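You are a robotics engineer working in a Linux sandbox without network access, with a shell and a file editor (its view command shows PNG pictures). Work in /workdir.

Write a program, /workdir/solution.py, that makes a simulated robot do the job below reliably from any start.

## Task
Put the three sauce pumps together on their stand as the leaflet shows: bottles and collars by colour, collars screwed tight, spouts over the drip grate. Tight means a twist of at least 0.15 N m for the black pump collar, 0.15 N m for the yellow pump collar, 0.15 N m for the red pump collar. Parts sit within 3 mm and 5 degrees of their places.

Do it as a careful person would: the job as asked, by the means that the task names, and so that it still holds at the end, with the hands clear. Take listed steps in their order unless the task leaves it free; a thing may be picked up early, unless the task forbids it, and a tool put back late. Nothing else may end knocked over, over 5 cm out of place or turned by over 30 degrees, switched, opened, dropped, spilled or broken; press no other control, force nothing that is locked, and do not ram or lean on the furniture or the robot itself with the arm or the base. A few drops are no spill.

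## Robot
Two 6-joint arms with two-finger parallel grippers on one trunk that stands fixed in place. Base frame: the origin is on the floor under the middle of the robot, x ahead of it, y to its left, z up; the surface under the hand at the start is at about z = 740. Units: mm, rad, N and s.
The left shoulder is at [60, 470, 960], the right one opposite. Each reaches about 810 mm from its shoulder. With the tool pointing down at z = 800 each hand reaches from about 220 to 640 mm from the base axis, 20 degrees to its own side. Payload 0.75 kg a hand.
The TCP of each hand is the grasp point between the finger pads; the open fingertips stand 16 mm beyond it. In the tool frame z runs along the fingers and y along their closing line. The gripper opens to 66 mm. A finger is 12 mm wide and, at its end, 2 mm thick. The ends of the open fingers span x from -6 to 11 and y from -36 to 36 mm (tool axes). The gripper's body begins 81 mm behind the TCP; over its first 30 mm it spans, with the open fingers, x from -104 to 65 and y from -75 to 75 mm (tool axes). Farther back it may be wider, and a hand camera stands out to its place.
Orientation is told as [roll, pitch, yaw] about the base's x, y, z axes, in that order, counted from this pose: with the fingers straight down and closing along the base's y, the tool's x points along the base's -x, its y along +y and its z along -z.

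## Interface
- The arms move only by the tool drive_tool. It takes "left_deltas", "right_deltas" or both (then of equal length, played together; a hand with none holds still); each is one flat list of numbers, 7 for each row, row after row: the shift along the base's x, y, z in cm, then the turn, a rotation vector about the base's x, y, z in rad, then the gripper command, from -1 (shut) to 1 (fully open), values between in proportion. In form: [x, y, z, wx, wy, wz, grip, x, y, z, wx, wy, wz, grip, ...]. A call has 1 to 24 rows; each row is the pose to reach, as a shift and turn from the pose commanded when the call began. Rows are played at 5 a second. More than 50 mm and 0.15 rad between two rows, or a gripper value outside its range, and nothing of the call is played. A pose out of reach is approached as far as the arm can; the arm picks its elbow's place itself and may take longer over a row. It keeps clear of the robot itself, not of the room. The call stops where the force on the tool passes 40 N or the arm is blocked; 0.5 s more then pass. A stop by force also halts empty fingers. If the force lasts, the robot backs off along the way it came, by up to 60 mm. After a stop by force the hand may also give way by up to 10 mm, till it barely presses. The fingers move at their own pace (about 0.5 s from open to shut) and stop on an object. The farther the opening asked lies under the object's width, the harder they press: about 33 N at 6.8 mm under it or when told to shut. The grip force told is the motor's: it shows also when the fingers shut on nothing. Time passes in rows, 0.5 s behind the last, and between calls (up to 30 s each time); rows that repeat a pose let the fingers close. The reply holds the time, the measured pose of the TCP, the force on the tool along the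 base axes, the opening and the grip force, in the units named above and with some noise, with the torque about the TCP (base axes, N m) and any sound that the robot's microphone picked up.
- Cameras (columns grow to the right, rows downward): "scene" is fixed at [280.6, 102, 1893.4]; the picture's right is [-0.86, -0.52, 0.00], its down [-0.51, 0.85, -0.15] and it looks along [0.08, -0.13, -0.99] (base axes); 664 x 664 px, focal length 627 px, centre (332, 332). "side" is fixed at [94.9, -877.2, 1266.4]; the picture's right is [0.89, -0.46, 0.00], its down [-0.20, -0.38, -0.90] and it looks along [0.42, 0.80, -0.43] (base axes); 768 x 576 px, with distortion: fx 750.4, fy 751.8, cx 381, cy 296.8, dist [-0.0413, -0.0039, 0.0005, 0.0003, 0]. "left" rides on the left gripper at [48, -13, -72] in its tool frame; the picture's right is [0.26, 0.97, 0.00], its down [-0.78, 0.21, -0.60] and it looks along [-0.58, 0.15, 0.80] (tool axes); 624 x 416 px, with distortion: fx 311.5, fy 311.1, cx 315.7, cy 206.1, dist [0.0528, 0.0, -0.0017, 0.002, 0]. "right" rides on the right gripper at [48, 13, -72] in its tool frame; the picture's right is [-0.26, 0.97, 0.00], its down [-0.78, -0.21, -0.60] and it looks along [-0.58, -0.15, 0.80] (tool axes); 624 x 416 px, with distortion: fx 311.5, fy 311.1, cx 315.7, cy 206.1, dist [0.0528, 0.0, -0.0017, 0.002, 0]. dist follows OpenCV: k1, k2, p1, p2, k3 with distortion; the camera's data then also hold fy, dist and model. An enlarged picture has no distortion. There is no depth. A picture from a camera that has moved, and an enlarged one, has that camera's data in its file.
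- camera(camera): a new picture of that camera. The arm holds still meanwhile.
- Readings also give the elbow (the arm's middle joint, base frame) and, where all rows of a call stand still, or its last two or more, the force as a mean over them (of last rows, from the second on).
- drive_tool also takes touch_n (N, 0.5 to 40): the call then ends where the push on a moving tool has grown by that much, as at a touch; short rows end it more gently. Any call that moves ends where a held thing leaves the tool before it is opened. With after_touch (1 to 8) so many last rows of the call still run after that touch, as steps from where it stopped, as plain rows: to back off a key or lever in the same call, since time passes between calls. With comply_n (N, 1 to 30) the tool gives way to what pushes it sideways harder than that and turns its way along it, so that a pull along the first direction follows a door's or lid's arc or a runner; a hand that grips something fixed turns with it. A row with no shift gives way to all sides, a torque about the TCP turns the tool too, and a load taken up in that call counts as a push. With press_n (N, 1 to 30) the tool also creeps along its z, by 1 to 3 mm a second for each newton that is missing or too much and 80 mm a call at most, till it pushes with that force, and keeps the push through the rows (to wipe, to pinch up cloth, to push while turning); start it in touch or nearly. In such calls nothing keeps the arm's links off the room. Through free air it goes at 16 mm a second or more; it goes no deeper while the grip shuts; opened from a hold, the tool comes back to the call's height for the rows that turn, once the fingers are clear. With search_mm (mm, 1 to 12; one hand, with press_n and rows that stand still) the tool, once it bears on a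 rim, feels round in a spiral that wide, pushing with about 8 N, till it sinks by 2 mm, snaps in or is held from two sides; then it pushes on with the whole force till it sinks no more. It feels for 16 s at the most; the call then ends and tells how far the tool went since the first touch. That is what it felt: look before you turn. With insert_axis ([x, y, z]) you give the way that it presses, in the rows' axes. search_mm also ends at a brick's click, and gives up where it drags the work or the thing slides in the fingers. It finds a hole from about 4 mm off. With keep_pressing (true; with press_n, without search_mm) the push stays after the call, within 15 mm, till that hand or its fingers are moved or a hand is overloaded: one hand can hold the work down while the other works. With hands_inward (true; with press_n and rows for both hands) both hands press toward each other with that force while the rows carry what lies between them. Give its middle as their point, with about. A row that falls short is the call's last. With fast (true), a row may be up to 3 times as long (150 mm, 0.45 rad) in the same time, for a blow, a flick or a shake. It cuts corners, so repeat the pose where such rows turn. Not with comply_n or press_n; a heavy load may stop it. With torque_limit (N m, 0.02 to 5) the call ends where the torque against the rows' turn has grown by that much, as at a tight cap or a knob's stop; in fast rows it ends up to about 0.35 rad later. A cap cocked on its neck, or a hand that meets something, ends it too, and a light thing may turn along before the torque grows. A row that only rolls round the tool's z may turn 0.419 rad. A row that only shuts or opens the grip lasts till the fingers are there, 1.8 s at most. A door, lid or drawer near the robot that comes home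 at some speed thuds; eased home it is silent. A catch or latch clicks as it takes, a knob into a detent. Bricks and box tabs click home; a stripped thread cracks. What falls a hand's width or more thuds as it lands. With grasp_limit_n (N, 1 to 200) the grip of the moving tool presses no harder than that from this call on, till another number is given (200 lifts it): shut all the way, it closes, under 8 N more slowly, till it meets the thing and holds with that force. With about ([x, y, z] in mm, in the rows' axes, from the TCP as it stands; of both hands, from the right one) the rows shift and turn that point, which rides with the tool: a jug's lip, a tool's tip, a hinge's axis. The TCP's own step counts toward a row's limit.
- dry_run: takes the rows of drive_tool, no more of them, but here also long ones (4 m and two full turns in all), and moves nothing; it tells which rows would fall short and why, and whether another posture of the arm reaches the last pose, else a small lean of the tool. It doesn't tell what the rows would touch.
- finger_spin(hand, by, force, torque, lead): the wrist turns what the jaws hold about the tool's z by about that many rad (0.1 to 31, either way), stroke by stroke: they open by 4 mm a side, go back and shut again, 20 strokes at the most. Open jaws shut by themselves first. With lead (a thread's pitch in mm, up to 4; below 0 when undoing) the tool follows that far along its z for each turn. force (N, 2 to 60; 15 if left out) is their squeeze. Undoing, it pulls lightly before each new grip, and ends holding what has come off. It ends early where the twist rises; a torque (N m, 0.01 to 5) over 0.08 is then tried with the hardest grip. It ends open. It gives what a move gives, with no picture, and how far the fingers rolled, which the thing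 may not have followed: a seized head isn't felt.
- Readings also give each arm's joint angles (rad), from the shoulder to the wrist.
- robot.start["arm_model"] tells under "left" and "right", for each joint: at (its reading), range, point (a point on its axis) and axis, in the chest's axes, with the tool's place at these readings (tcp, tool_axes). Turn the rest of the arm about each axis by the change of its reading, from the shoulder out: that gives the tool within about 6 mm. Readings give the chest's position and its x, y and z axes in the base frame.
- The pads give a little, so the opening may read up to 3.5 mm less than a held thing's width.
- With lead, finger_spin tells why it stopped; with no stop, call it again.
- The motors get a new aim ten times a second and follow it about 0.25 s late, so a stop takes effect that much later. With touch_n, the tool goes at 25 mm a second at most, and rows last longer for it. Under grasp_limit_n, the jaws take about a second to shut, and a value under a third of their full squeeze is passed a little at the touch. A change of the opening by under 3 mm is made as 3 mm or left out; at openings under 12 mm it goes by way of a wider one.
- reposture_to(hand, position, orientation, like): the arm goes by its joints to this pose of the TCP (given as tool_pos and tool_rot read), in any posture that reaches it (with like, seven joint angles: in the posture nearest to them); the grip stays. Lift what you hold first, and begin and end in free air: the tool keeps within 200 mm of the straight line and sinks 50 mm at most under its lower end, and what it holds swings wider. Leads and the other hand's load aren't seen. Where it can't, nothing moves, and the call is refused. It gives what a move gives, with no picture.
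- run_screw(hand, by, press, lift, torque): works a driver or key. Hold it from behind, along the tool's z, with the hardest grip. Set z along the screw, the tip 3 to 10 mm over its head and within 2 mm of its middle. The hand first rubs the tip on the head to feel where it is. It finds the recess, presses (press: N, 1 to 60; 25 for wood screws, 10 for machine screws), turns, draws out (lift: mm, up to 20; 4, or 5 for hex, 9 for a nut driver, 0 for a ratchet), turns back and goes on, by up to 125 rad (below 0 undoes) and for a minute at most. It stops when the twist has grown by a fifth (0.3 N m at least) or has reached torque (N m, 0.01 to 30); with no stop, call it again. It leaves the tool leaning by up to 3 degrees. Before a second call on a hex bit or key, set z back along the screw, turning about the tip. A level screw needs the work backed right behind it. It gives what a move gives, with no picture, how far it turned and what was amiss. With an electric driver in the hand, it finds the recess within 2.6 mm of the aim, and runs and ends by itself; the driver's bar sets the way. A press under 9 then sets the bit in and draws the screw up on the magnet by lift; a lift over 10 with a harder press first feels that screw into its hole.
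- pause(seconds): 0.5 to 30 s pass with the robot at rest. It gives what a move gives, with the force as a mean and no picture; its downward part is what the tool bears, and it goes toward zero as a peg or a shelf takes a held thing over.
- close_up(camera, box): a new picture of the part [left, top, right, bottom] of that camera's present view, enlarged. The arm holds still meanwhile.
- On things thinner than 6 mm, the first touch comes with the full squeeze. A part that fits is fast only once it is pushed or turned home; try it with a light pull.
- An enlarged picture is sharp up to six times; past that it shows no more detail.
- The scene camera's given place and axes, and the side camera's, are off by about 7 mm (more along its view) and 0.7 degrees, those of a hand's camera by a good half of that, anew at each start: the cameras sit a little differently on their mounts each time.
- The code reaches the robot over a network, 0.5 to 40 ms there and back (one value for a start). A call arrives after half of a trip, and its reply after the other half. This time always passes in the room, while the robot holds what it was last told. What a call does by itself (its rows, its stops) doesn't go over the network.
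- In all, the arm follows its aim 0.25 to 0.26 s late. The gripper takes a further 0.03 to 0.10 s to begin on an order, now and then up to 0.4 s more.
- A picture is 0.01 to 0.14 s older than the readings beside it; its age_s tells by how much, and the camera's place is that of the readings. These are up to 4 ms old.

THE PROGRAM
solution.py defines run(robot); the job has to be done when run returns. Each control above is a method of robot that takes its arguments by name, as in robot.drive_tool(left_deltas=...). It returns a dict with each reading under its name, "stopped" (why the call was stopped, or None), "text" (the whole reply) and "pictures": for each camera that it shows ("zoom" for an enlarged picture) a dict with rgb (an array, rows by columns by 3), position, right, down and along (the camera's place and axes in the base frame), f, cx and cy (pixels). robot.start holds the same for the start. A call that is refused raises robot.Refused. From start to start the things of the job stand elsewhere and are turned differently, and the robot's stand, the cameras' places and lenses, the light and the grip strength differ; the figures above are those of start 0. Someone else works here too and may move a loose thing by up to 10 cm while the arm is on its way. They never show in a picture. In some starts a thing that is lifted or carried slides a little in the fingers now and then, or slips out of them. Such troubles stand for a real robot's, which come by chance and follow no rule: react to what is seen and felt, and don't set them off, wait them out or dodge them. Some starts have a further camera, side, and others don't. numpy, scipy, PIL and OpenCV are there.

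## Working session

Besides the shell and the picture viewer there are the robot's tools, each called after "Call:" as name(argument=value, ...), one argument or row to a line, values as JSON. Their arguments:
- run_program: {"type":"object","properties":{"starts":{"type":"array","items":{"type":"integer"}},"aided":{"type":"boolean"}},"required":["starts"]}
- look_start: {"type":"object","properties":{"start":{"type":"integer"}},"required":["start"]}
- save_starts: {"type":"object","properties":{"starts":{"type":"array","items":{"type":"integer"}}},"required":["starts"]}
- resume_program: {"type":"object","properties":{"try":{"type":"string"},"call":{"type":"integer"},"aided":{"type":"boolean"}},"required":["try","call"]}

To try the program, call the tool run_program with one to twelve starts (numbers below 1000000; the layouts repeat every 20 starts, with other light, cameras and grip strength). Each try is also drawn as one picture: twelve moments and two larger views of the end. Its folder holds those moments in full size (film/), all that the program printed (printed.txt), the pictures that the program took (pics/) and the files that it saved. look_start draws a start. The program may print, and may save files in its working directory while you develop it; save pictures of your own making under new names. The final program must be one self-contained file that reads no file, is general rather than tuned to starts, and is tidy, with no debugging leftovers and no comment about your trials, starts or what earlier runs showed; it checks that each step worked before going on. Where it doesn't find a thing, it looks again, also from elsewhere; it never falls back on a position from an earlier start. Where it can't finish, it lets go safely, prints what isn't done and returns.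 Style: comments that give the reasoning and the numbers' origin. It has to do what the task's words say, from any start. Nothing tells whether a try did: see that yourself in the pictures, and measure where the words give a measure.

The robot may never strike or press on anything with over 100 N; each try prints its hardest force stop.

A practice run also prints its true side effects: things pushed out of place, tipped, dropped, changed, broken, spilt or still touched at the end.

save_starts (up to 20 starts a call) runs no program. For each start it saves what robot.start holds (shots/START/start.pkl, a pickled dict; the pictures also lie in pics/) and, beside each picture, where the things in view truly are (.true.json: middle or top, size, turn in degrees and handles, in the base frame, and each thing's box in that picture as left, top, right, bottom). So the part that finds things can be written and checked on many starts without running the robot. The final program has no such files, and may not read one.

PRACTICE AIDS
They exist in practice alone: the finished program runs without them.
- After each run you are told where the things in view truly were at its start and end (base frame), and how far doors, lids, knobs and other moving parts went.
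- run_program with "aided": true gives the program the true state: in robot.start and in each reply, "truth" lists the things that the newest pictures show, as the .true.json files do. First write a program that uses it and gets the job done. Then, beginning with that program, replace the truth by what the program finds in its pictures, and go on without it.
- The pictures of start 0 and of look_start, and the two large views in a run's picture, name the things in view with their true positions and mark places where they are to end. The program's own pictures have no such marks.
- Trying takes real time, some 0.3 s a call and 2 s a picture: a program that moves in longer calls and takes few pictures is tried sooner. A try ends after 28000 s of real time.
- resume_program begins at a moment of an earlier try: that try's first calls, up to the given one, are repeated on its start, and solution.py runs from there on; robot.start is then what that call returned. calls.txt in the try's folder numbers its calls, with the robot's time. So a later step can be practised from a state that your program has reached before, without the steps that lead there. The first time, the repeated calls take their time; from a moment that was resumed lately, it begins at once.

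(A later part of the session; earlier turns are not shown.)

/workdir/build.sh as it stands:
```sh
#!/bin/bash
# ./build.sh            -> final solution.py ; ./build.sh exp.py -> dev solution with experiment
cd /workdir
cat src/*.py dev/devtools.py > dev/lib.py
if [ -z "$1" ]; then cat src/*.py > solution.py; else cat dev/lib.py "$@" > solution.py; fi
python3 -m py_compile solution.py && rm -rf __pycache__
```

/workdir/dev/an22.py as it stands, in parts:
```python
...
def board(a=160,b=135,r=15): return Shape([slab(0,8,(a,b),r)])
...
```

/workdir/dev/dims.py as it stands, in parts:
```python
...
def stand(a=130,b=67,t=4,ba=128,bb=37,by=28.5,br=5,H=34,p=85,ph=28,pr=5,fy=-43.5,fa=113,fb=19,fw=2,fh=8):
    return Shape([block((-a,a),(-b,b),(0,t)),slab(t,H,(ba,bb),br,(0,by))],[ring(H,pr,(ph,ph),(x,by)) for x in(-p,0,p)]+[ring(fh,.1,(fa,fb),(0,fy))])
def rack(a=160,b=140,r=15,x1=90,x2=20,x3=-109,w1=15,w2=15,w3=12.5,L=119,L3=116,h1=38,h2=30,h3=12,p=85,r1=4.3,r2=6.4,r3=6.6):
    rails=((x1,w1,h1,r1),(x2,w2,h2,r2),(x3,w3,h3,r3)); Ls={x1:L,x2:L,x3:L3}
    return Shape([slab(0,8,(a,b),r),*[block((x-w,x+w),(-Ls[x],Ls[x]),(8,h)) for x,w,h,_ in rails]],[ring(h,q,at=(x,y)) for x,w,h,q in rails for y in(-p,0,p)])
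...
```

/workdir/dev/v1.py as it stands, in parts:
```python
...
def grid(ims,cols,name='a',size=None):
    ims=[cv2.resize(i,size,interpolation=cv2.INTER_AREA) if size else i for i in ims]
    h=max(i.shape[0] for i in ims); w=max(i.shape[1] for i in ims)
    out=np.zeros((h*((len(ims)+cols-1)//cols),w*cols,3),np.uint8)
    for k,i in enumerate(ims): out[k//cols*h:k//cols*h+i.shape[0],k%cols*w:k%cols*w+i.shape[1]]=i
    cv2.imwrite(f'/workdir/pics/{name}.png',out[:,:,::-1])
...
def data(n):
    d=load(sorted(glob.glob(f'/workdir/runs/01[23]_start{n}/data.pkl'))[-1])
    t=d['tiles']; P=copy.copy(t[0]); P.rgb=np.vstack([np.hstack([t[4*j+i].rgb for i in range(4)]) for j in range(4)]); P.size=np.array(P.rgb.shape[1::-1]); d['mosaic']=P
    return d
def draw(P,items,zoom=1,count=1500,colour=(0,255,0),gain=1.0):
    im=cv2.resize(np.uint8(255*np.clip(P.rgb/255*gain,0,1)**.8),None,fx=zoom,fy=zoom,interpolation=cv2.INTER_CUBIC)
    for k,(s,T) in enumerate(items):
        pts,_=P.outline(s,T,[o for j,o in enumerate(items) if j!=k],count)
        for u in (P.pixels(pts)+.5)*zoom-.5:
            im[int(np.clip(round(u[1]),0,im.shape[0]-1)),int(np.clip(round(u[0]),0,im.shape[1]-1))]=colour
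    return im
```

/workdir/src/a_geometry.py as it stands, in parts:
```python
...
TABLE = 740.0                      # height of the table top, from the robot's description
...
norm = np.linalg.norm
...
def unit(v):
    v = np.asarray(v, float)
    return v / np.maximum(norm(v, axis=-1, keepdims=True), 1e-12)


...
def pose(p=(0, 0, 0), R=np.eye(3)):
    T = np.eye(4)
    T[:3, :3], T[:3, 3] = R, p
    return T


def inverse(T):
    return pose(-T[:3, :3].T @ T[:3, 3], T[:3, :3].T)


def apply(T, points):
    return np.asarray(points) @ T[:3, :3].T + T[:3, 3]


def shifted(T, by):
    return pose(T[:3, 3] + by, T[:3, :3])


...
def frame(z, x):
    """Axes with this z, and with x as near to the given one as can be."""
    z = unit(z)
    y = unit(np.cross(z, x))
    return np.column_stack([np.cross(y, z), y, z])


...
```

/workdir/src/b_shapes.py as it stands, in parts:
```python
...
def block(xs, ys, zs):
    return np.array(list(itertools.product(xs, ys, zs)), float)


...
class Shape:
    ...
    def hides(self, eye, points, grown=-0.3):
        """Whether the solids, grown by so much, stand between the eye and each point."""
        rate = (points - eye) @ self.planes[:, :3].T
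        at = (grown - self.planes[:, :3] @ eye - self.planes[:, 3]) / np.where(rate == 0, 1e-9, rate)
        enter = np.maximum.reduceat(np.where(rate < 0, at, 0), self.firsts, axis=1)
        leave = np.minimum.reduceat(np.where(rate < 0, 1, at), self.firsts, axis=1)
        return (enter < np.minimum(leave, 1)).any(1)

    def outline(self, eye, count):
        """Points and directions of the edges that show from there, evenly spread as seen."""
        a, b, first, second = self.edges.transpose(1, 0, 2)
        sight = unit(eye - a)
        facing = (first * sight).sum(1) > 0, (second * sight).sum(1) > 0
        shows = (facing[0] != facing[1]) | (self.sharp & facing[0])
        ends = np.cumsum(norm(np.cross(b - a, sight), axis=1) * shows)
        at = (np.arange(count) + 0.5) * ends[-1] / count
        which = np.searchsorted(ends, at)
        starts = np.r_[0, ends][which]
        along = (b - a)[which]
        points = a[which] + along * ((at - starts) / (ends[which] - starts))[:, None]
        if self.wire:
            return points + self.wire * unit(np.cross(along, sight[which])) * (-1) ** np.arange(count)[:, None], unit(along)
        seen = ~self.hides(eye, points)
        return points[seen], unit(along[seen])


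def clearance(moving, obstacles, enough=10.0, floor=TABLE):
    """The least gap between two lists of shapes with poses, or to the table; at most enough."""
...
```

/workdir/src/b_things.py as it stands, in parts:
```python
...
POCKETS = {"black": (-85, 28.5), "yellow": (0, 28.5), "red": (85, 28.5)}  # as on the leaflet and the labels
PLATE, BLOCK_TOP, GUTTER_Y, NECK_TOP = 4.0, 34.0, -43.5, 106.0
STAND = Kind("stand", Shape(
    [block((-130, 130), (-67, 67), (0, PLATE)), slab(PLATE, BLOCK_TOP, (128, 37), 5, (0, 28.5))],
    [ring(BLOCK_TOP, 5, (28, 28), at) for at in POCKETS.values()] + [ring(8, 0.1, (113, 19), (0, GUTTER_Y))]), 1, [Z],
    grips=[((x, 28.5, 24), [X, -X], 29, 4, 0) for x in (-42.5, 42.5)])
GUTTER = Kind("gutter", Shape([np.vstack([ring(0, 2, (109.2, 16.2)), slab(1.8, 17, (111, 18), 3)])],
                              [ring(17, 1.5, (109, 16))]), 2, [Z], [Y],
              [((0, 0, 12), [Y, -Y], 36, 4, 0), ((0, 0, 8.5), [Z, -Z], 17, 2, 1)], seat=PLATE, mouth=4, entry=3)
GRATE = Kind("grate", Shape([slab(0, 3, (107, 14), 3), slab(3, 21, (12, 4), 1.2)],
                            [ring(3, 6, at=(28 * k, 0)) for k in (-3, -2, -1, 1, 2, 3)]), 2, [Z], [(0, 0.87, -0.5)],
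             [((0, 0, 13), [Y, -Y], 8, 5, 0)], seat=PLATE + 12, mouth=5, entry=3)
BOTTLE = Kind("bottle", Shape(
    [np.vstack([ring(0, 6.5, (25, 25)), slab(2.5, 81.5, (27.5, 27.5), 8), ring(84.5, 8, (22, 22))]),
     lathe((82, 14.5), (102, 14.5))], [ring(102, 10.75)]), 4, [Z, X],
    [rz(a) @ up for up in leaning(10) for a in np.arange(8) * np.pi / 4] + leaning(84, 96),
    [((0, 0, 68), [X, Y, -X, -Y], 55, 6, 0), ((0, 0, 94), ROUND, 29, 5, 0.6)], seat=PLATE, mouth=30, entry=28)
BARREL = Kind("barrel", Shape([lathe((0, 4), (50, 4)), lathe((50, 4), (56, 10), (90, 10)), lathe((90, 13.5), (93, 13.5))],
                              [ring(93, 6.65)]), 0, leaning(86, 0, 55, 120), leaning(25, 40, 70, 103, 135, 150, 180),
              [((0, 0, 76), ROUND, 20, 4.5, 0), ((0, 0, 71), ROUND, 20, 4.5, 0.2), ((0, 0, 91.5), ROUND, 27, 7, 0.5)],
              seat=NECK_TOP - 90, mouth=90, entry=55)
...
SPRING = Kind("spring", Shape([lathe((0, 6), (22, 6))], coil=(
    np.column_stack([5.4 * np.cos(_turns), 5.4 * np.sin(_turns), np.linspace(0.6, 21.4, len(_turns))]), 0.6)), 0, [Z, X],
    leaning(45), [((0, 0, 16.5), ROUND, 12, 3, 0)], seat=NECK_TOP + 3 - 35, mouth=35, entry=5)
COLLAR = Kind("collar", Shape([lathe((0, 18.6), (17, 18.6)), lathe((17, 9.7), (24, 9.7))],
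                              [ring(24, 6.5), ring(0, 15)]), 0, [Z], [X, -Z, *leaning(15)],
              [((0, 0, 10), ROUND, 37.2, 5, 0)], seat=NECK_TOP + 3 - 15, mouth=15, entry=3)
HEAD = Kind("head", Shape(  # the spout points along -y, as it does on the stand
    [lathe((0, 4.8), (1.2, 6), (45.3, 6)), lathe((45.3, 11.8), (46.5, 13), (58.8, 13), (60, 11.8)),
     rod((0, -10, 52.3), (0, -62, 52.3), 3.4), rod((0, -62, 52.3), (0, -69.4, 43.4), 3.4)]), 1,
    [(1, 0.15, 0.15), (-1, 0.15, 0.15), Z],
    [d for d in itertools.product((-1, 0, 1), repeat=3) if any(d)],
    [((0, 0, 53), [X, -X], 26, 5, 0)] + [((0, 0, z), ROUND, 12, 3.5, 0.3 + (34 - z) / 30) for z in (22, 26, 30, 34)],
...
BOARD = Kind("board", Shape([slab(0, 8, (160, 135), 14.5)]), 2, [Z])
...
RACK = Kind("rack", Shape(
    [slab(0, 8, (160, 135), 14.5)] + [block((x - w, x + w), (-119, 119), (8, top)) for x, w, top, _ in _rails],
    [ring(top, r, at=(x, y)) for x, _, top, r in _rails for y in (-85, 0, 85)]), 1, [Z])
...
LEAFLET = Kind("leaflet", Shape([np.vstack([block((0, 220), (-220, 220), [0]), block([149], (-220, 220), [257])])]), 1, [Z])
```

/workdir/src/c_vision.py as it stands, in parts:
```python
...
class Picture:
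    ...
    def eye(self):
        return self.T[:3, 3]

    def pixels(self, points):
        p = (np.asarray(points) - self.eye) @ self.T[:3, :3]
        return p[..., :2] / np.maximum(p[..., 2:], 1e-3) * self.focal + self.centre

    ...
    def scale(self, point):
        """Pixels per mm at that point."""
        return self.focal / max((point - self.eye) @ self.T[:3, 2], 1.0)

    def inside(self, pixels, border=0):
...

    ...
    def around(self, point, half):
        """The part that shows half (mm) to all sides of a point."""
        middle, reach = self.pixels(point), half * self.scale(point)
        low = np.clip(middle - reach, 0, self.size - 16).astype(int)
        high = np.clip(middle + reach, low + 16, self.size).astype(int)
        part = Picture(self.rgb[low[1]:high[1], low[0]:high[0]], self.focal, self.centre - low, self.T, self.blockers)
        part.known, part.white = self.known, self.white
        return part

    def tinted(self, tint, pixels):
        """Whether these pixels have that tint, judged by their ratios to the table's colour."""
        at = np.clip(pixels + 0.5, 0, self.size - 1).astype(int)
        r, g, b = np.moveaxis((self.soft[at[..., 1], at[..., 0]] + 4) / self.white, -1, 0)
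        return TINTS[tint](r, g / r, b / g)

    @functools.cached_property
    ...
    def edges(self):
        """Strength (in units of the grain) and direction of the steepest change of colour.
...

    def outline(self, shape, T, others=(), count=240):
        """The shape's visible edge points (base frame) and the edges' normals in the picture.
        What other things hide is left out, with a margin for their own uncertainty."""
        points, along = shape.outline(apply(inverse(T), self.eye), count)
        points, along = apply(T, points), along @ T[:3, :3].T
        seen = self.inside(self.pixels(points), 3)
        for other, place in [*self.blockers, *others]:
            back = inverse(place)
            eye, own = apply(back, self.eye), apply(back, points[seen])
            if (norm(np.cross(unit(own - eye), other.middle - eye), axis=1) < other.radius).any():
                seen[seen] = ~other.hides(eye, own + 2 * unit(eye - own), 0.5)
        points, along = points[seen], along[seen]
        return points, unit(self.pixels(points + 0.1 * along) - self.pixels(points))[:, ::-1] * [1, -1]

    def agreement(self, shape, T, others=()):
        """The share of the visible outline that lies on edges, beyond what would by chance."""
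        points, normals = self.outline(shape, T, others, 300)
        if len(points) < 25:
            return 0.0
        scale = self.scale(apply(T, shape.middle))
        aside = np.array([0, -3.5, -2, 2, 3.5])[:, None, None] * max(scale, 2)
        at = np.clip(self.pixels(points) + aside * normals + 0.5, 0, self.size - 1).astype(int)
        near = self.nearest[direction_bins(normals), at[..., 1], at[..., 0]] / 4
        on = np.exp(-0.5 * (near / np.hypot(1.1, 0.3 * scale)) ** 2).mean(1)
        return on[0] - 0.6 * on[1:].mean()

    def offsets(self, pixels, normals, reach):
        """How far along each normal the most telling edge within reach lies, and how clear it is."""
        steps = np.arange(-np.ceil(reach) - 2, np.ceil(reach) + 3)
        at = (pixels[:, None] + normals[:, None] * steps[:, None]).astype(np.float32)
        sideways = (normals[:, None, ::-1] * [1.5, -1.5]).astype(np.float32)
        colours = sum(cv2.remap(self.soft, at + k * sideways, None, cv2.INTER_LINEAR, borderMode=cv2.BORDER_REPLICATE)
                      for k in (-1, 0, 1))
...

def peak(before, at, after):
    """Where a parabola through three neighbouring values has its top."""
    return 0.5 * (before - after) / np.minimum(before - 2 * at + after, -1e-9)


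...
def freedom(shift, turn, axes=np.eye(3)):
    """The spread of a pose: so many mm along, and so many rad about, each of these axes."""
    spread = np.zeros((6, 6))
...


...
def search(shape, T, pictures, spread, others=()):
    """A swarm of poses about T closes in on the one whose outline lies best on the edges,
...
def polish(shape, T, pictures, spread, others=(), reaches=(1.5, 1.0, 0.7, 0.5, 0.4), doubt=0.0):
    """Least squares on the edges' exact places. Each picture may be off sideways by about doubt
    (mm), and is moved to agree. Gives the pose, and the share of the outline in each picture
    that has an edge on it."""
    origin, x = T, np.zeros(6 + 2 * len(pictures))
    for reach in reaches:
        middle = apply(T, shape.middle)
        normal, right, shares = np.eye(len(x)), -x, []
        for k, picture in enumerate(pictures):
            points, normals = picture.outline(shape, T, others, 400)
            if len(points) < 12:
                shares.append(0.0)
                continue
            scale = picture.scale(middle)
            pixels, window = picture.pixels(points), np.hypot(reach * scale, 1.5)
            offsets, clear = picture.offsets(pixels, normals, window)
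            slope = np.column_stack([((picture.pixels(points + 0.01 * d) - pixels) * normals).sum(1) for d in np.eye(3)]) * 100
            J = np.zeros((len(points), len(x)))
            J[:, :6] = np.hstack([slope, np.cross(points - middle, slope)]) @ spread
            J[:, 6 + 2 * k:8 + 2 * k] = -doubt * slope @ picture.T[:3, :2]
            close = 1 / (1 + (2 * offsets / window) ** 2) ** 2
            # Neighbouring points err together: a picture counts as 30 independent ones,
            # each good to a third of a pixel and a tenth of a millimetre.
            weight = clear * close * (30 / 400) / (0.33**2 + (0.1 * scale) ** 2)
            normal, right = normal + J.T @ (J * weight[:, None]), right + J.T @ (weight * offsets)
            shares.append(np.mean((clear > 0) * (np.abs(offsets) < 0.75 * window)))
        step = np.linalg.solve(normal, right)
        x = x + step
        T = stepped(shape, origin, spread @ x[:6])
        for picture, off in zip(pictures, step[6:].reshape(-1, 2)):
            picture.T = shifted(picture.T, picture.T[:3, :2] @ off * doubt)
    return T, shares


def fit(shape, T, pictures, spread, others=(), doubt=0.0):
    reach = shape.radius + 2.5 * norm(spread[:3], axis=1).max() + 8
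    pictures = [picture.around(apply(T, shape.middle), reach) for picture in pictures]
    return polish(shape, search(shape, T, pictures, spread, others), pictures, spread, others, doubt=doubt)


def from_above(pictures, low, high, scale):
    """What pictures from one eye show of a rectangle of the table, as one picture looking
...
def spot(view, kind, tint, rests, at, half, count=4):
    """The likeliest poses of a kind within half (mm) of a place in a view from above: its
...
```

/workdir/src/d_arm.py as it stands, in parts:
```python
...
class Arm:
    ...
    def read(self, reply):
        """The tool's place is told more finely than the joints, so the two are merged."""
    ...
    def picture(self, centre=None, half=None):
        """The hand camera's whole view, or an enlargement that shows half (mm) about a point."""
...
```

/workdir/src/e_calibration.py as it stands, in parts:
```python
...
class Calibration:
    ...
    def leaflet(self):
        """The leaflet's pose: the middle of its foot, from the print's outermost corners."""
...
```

```bash
cd /workdir && python3 - <<'E'
s=open('src/c_vision.py').read()
old=s[s.index("    def outline(self, shape, T, others=(), count=240):"):s.index("    def agreement(")]
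new='''    def outline(self, shape, T, others=(), count=240):
        """The shape's visible edge points (base frame) and the edges' normals in the picture."""
        points, along = shape.outline(apply(inverse(T), self.eye), count)
        points, along = apply(T, points), along @ T[:3, :3].T
        seen = self.inside(self.pixels(points), 3)
        seen[seen] = ~hidden(points[seen], self.eye, [*self.blockers, *others])
        points, along = points[seen], along[seen]
        return points, unit(self.pixels(points + 0.1 * along) - self.pixels(points))[:, ::-1] * [1, -1]

    def move(self, M):
        """Correct the pose of the camera, and so of the fingers beside it."""
        self.T, self.blockers = M @ self.T, [(shape, M @ T) for shape, T in self.blockers]

'''
s=s.replace(old,new)
s=s.replace('''def peak(before''','''def hidden(points, eye, others):
    """Which points these shapes hide from the eye, with a margin for their own uncertainty."""
    sight, behind = unit(points - eye), np.zeros(len(points), bool)
    for shape, T in others:
        near = ~behind & (norm(np.cross(sight, apply(T, shape.middle) - eye), axis=1) < shape.radius)
        if near.any():
            back = inverse(T)
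            behind[near] = shape.hides(apply(back, eye), apply(back, points[near] - 2 * sight[near]), 0.5)
    return behind


def peak(before''')
s=s.replace('''        return on[0] - 0.6 * on[1:].mean()
''','''        return on[0] - 0.6 * on[1:].mean()

    def evidence(self, shape, T, others=()):
        """The agreement, weighted so that of two poses the one that explains more edges wins."""
        points = self.outline(shape, T, others, 300)[0]
        length = 0 if len(points) < 25 else len(points) * shape.spacing(apply(inverse(T), self.eye), 300)
        return self.agreement(shape, T, others) * (length / shape.radius / 9) ** 0.4
''')
s=s.replace('''            picture.T = shifted(picture.T, picture.T[:3, :2] @ off * doubt)''','''            picture.move(pose(picture.T[:3, :2] @ off * doubt))''')
s=s.replace('''    reach = shape.radius + 2.5 * norm(spread[:3], axis=1).max() + 8
    pictures = [picture.around(apply(T, shape.middle), reach) for picture in pictures]
    return polish(shape, search(shape, T, pictures, spread, others), pictures, spread, others, doubt=doubt)
''','''    """The pose near T in which the shape best fits the pictures."""
    reach = shape.radius + 2 * norm(spread[:3], axis=1).max() + 8
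    pictures = [picture.around(apply(T, shape.middle), reach) for picture in pictures]
    return polish(shape, search(shape, T, pictures, spread, others), pictures, spread, others, doubt=doubt)
''')
s=s.replace('''        normal, right, shares = np.eye(len(x)), -x, []''','''        normal, right = np.eye(len(x)), -x''')
s=s.replace('''                shares.append(0.0)\n''','').replace('''            shares.append(np.mean((clear > 0) * (np.abs(offsets) < 0.75 * window)))\n''','').replace("    return T, shares\n","    return T\n")
s=s.replace('''(mm), and is moved to agree. Gives the pose, and the share of the outline in each picture
    that has an edge on it."""''','''(mm), and is moved to agree."""''')
s=s.replace('''        middle, reach = self.pixels(point), half * self.scale(point)
        low = np.clip(middle - reach, 0, self.size - 16).astype(int)
        high = np.clip(middle + reach, low + 16, self.size).astype(int)
''','''        corners = self.pixels(point + half * unit(block((-1, 0, 1), (-1, 0, 1), (-1, 0, 1))) @ self.T[:3, :3].T)
        low = np.clip(corners.min(0), 0, self.size - 16).astype(int)
        high = np.clip(corners.max(0), low + 16, self.size).astype(int)
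        if np.all(high - low >= self.size):
            return self
''').replace('''        if np.all(high - low >= self.size):
            return self
''','')
open('src/c_vision.py','w').write(s)

s=open('src/b_shapes.py').read()
old=s[s.index("    def outline(self, eye, count):"):s.index("        at = (np.arange(count) + 0.5)")]
new='''    def showing(self, eye):
        """The running length, as seen from there, of the edges that face the eye or bound the shape."""
        a, b, first, second = self.edges.transpose(1, 0, 2)
        sight = unit(eye - a)
        facing = (first * sight).sum(1) > 0, (second * sight).sum(1) > 0
        return np.cumsum(norm(np.cross(b - a, sight), axis=1) * ((facing[0] != facing[1]) | (self.sharp & facing[0])))

    def outline(self, eye, count):
        """Points and directions of the edges that show from there, evenly spread as seen."""
        a, b, ends = self.edges[:, 0], self.edges[:, 1], self.showing(eye)
'''
s=s.replace(old,new).replace("unit(np.cross(along, sight[which]))","unit(np.cross(along, eye - points))")
open('src/b_shapes.py','w').write(s)
s=open('src/c_vision.py').read()
s=s.replace('''        points = self.outline(shape, T, others, 300)[0]
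        length = 0 if len(points) < 25 else len(points) * shape.spacing(apply(inverse(T), self.eye), 300)
''','''        length = len(self.outline(shape, T, others, 300)[0]) / 300 * shape.showing(apply(inverse(T), self.eye))[-1]
''').replace("(length / shape.radius / 9) ** 0.4","min(length / shape.radius / 9, 1.5) ** 0.4")
open('src/c_vision.py','w').write(s)
E
cat > src/f_world.py <<'E'


# ---------------------------------------------------------------------------
# What lies where, as the scene camera shows it
# ---------------------------------------------------------------------------

# Rectangles of the table (lowest and highest x, y). A thing is first sought on the side on which
# it is laid out, or near where it was last seen, and then everywhere.
EVERYWHERE = np.array([[220.0, -600.0], [860.0, 640.0]])
MIDDLE, LEFT, RIGHT = np.array([[[340, -140], [640, 200]], [[270, 60], [830, 580]], [[240, -520], [800, 40]]], float)


class Thing:
    def __init__(self, kind, tint, zone):
        self.kind, self.shape, self.tint, self.zone = kind, kind.shape, tint, zone
        self.name = f"{tint} {kind.name}" if kind in (BOTTLE, COLLAR) else kind.name
        self.T = None       # its pose; None while it is not found
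        self.guesses = []   # other poses that the picture would allow
        self.view = None    # that picture
        self.pump = None    # the colour of the pump that it is part of
        self.fitted = False

    @property
    def middle(self):
        return apply(self.T, self.shape.middle)


def upright(kind, T):
    """A round thing's turn about its own axis is chosen so that its x is level."""
    level = np.cross(Z, T[:3, 2])
    return T if kind.symmetry or kind.shape.wire else pose(T[:3, 3], frame(T[:3, 2], level if norm(level) > 0.01 else X))


class World:
    def __init__(self, scene, leaflet):
        self.scene = scene
        self.leaflet, self.stand = Thing(LEAFLET, "any", None), Thing(STAND, "any", MIDDLE)
        self.rack, self.board = Thing(RACK, "wood", RIGHT), Thing(BOARD, "wood", LEFT)
        self.leaflet.T = leaflet
        self.parts = [Thing(GUTTER, "black", LEFT), Thing(GRATE, "grey", LEFT),
                      *[Thing(kind, colour, LEFT) for kind in (BOTTLE, COLLAR) for colour in POCKETS],
                      *[Thing(kind, tint, RIGHT) for kind, tint in ((BARREL, "grey"), (HEAD, "any"), (SPRING, "any")) for _ in POCKETS]]
        self.things = [self.leaflet, self.stand, self.rack, self.board, *self.parts]
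        self.mirages = []  # kinds and places that a close look has shown to be something else

    def shapes(self, *but):
        return [(thing.shape, thing.T) for thing in self.things if thing.T is not None and thing not in but]

    def fitted(self, kind, pump=None):
        return next((part for part in self.parts if part.fitted and part.kind is kind and part.pump == pump), None)

    def seat(self, kind, pump):
        return self.stand.T @ pose([*POCKETS.get(pump, (0, GUTTER_Y)), kind.seat])

    def move_stand(self, T):
        for part in self.parts:
            if part.fitted:
                part.T = T @ inverse(self.stand.T) @ part.T
        self.stand.T = T

    def in_rack(self, T):
        """Whether a thing stands in one of the rack's holes, which go down to its board."""
        if self.rack.T is None or abs(T[2, 2]) < 0.98:
            return False
        holes = apply(self.rack.T, [(x, y, 0) for x, *_ in _rails for y in (-85, 0, 85)])
        return norm((holes - T[:3, 3])[:, :2], axis=1).min() < 9

    def rested(self, thing, T, eye):
        """One picture does not tell the height: T slid along the line of sight to the lowest
        place where the thing is clear of the table and of what is fixed on it."""
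        ray = apply(T, thing.shape.middle) - eye
        ray = ray / ray[2]
        T = shifted(T, ray * (TABLE - apply(T, thing.shape.corners)[:, 2].min()))
        if thing not in self.parts:
            return T
        if thing.kind in (BARREL, HEAD, SPRING) and self.in_rack(T):
            return shifted(T, ray * 8)
        fixed = self.shapes(self.leaflet, *[part for part in self.parts if not part.fitted])
        for lift in range(0, 170, 2):
            if clearance([(thing.shape, shifted(T, ray * lift))], fixed, 0) > -1.2:
                return shifted(T, ray * lift)
        return T

    def judged(self, view, thing, T):
        """How well a pose explains the picture's edges and colours; 0.35 and more is good."""
        part = view.around(apply(T, thing.shape.middle), thing.shape.radius + 8)
        off_colour = 1 - part.tinted(thing.tint, part.pixels(apply(T, thing.shape.core))).mean()
        return part.evidence(thing.shape, T, self.shapes(thing)) - 0.4 * off_colour

    def refined(self, view, thing, T):
        tilt = 0.001 if thing not in self.parts else 0.05 if thing.shape.radius > 100 else 0.18
        spread = freedom([2.5, 2.5, 0.01], [tilt, tilt, min(4 / thing.shape.radius, 0.6)])
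        T = self.rested(thing, fit(thing.shape, self.rested(thing, T, view.eye), [view], spread, self.shapes(thing)), view.eye)
        return upright(thing.kind, T)

    def spots(self, view, thing, zone, rests):
        """The likeliest places in a rectangle, best first."""
        size = 300 if thing.shape.radius > 60 else 190
        counts = np.ceil((zone[1] - zone[0]) / size).astype(int)
        cell, found = (zone[1] - zone[0]) / counts, []
        for index in np.ndindex(*counts):
            found += spot(view, thing.kind, thing.tint, rests, zone[0] + cell * np.add(index, 0.5), cell.max() / 2)
        places = [middle for kind, middle in self.mirages if kind is thing.kind]
        for _, T in sorted(found, key=lambda f: -f[0]):
            middle = apply(T, thing.shape.middle)
            on_print = hidden(middle[None], view.eye, [(LEAFLET.shape, self.leaflet.T)])[0]
            if not on_print and all(norm((middle - place)[:2]) > 12 for place in places):
                places.append(middle)
                yield T

    def find(self, views, things, zone, rests, enough):
        """Give these like things the best places in the zone. Each one found accounts for its edges,
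        so that no other is put down to the same ones."""
        fine, coarse = views
        first = things[0]
        rough = coarse if first.shape.radius > 60 else fine
        fine.known = coarse.known = self.shapes(self.leaflet)
        poses = [self.refined(fine, first, T) for T in itertools.islice(self.spots(rough, first, zone, rests), 2 + 2 * len(things))]
        for thing in things if poses else []:
            fine.known = coarse.known = self.shapes(self.leaflet)
            guesses = [max(poses, key=lambda T: self.judged(fine, thing, T))]
            if thing in self.parts:
                # The place is sure sooner than the way it lies, so all ways are tried there.
                at = apply(guesses[0], thing.shape.middle)[:2]
                ways = [found for rest in [*thing.kind.rests, *thing.kind.odd_rests]
                        for found in spot(rough, thing.kind, thing.tint, [rest], at, min(0.6 * thing.shape.radius + 4, 36), 1)]
                guesses += [self.refined(fine, thing, T) for _, T in sorted(ways, key=lambda f: -f[0])[:5]]
            scores = np.array([self.judged(fine, thing, T) for T in guesses])
            if scores.max() < enough:
                return
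            thing.guesses = [guesses[k] for k in np.argsort(-scores) if scores[k] > 0.6 * scores.max()]
            thing.T, thing.view, thing.score = thing.guesses[0], fine.around(apply(guesses[0], thing.shape.middle), thing.shape.radius + 35), scores.max()
            thing.view.rgb, thing.view.known = thing.view.rgb.copy(), []

    def survey(self, pictures, but=()):
        """Check that each loose thing is where it was, and seek those that are not."""
        views = [from_above(pictures, EVERYWHERE[0] - 30, EVERYWHERE[1] + 30, scale) for scale in (2.0, 1.0)]
        loose = [thing for thing in self.things[1:] if not thing.fitted and thing not in but]
        for thing in loose:
            if thing.T is not None and self.judged(views[0], thing, thing.T) < 0.7 * thing.score:
                thing.zone = np.clip(thing.middle[:2] + [[-130], [130]], *EVERYWHERE)
                thing.T = None
        for everywhere, odd, enough in ((False, False, 0.42), (False, True, 0.3), (True, False, 0.4), (True, True, 0.25)):
            for _, group in itertools.groupby(loose, lambda thing: (thing.kind, thing.tint)):
                lost = [thing for thing in group if thing.T is None]
                if lost:
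                    zones, kind = np.vstack([thing.zone for thing in lost]), lost[0].kind
                    self.find(views, lost, EVERYWHERE if everywhere else np.array([zones.min(0), zones.max(0)]),
                              [*kind.rests, *kind.odd_rests * odd], enough if kind.odd_rests else 0.2)
E
./build.sh dev/e5.py; cat > dev/an20.py <<'E'
from v1 import *
import sys
if __name__=='__main__':
  for n in map(int,sys.argv[1:]):
    d=data(n); t00=time.time()
    if 'plane' in d:
        m,nr=d['plane']; R=frame(Z,-nr); foot=m+Z*(TABLE-m[2]); L=pose(foot+R[:,0]*((m-foot)@nr/(R[:,0]@nr)),R)
    else: L=pose([790,0,740])
    w=World(None,L); w.survey([d['mosaic']]); s=f'{n}:'
    for t in w.things[1:]:
        if t.T is None: s+=f' {t.name[:3]}:NONE'; continue
        c=[np.array(x['centre'])-t.middle for x in d['truth'] if t.kind.name in x['name']]
        e=min(c,key=lambda v:norm(v[:2])) if c and t.name not in('red collar','yellow collar') else None
        s+=f" {t.kind.name[:3]}{t.score*100:.0f}"+('' if e is None else (f'[dxy{norm(e[:2]):.0f}]' if norm(e[:2])>13 else '')+(f'[dz{e[2]:.0f}]' if abs(e[2])>3.5 else ''))
    print(s,f'{time.time()-t00:.1f}s',flush=True)
    fine=from_above([d['mosaic']],np.array([230,-540.]),np.array([820,600.]),1.4)
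    grid([draw(fine,w.shapes(),1,1200)],1,f'd{n}')
E
(python3 dev/an20.py 0 1 2 3 4 5 & python3 dev/an20.py 6 7 8 9 14 16; wait) | sort -n
```

```text
0: sta76 rac72 boa51 gut60 gra80 bot63 bot50 bot51 col73 col82 col83 bar64 bar62 bar60 hea51 hea44 hea43 spr77 spr70 spr47[dxy287][dz-5] 46.5s
1: sta86 rac71 boa30 gut49[dz-5] gra57[dz-4] bot51 bot63 bot50 col70 col79 col82 bar64 bar61 bar62 hea47 hea49[dz-5] hea40[dxy14][dz-30] spr79 spr72 spr71 65.6s
2: sta69 rac63 boa29 gut52[dz-4] gra77 bot47 bot47 bot50 col68 col78 col84 bar67 bar64 bar53[dz-4] hea44 hea39 hea38 spr70 spr72 spr56 66.1s
3: sta81 rac66 boa41 gut51[dxy13][dz-15] gra81 bot44 bot50 bot53[dxy13] col68 col80 col84 bar61 bar59[dxy14] bar56[dxy14] hea58 hea45[dxy13] hea39[dz-7] spr74[dxy17] spr74[dxy14] spr51[dxy391] 58.2s
4: sta71 rac64 boa42 gut48[dz-13] gra83 bot51 bot53 bot56 col78 col78 col82 bar68 bar58 bar56 hea51 hea34[dz-11] hea33 spr64 spr63 spr61 65.4s
5: sta75 rac83 boa48 gut57 gra79 bot36[dxy16] bot56 bot51 col76 col84 col84 bar62 bar59 bar51 hea49 hea43[dz-8] hea41 spr74 spr73 spr60 63.1s
6: sta65 rac67 boa47 gut58[dxy13][dz-4] gra82 bot52[dxy14] bot52[dxy14] bot49[dxy16] col68 col82 col84 bar63 bar55 bar60 hea50 hea39 hea37 spr71 spr64 spr49 65.0s
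7: sta84 rac56 boa42 gut57 gra86 bot52 bot63 bot54 col73 col80 col87 bar68 bar58 bar59 hea54 hea51 hea44 spr68 spr61 spr57 51.5s
8: sta61 rac62 boa43 gut49 gra81[dz-4] bot37 bot47 bot44[dxy13] col59 col76 col75 bar63 bar61 bar61 hea47 hea45 hea27[dz-22] spr70 spr58[dz-7] spr57 123.5s
9: sta66 rac69 boa47 gut57[dz-4] gra84 bot48 bot57 bot49 col66 col77 col77 bar66 bar65 bar64 hea47 hea46 hea42 spr76 spr62 spr56 49.1s
14: sta80 rac71 boa46 gut57 gra77 bot54[dxy13] bot64 bot49[dxy14] col68 col81 col88 bar66 bar61 bar60 hea50 hea46 hea37 spr75 spr62 spr51[dxy116][dz-6] 61.0s
16: sta85 rac67 boa43 gut57[dz-5] gra82 bot44 bot55 bot52 col69 col83 col82 bar66 bar61 bar58 hea43 hea45[dz-4] hea35 spr72 spr70 spr55 41.9s
```

```bash
cd /workdir && python3 - <<'E'
import cv2,numpy as np
a=[cv2.imread(f'pics/d{n}.png')[130:826,760:1596] for n in (0,3,8,1,14,4)]
cv2.imwrite('pics/a.png',cv2.resize(np.vstack([np.hstack(a[:3]),np.hstack(a[3:])]),None,fx=.8,fy=.8,interpolation=cv2.INTER_AREA))
E
python3 -m cProfile -s cumtime dev/an20.py 9 2>&1 | head -45 | cut -c1-150 | tail -38
```

```text
        1    0.001    0.001   33.783   33.783 an20.py:1(<module>)
        1    0.001    0.001   32.504   32.504 lib.py:1276(survey)
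       15    0.011    0.001   32.145    2.143 lib.py:1252(find)
      277    2.641    0.010   21.180    0.076 lib.py:710(spot)
 1906/859    0.014    0.000   12.857    0.015 functools.py:1009(__get__)
      625    2.032    0.003   12.511    0.020 lib.py:508(nearest)
       87    0.007    0.000   10.906    0.125 lib.py:1237(spots)
    25664    0.980    0.000    8.494    0.000 lib.py:267(outline)
      145    0.003    0.000    7.315    0.050 lib.py:1231(refined)
      145    0.004    0.000    6.704    0.046 lib.py:675(fit)
     3007    0.166    0.000    5.193    0.002 lib.py:528(outline)
      145    0.953    0.007    5.049    0.035 lib.py:614(search)
     5000    3.980    0.001    3.980    0.001 {distanceTransform}
      214    0.003    0.000    3.613    0.017 lib.py:1225(judged)
    27079    2.299    0.000    3.447    0.000 lib.py:252(hides)
      214    0.003    0.000    3.423    0.016 lib.py:553(evidence)
    25878    0.779    0.000    3.364    0.000 lib.py:260(showing)
      214    0.016    0.000    3.055    0.014 lib.py:541(agreement)
   272507    2.762    0.000    2.762    0.000 {method 'reduce' of 'numpy.ufunc' objects}
      625    0.915    0.001    2.690    0.004 lib.py:495(edges)
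14523/12896    0.006    0.000    2.245    0.000 {built-in method builtins.max}
      120    0.001    0.000    2.238    0.019 lib.py:1262(<lambda>)
    47275    0.664    0.000    2.082    0.000 numeric.py:1556(cross)
   115764    1.905    0.000    1.953    0.000 lib.py:449(pixels)
      145    0.069    0.000    1.634    0.011 lib.py:644(polish)
   195655    0.126    0.000    1.486    0.000 fromnumeric.py:51(_wrapfunc)
     3107    0.141    0.000    1.432    0.000 lib.py:575(hidden)
     3478    1.403    0.000    1.403    0.000 {GaussianBlur}
       71    0.003    0.000    1.395    0.020 __init__.py:1(<module>)
   142396    0.353    0.000    1.279    0.000 numeric.py:1482(moveaxis)
   106583    0.434    0.000    1.194    0.000 _linalg.py:2623(norm)
    83130    0.082    0.000    1.184    0.000 fromnumeric.py:2241(clip)
    79143    0.047    0.000    1.066    0.000 {method 'sum' of 'numpy.ndarray' objects}
    79143    0.025    0.000    1.019    0.000 _methods.py:49(_sum)
    60526    0.311    0.000    1.018    0.000 lib.py:27(unit)
    56188    1.016    0.000    1.016    0.000 {method 'reduceat' of 'numpy.ufunc' objects}
    83130    0.038    0.000    0.965    0.000 {method 'clip' of 'numpy.ndarray' objects}
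    83130    0.787    0.000    0.927    0.000 _methods.py:98(_clip)
```

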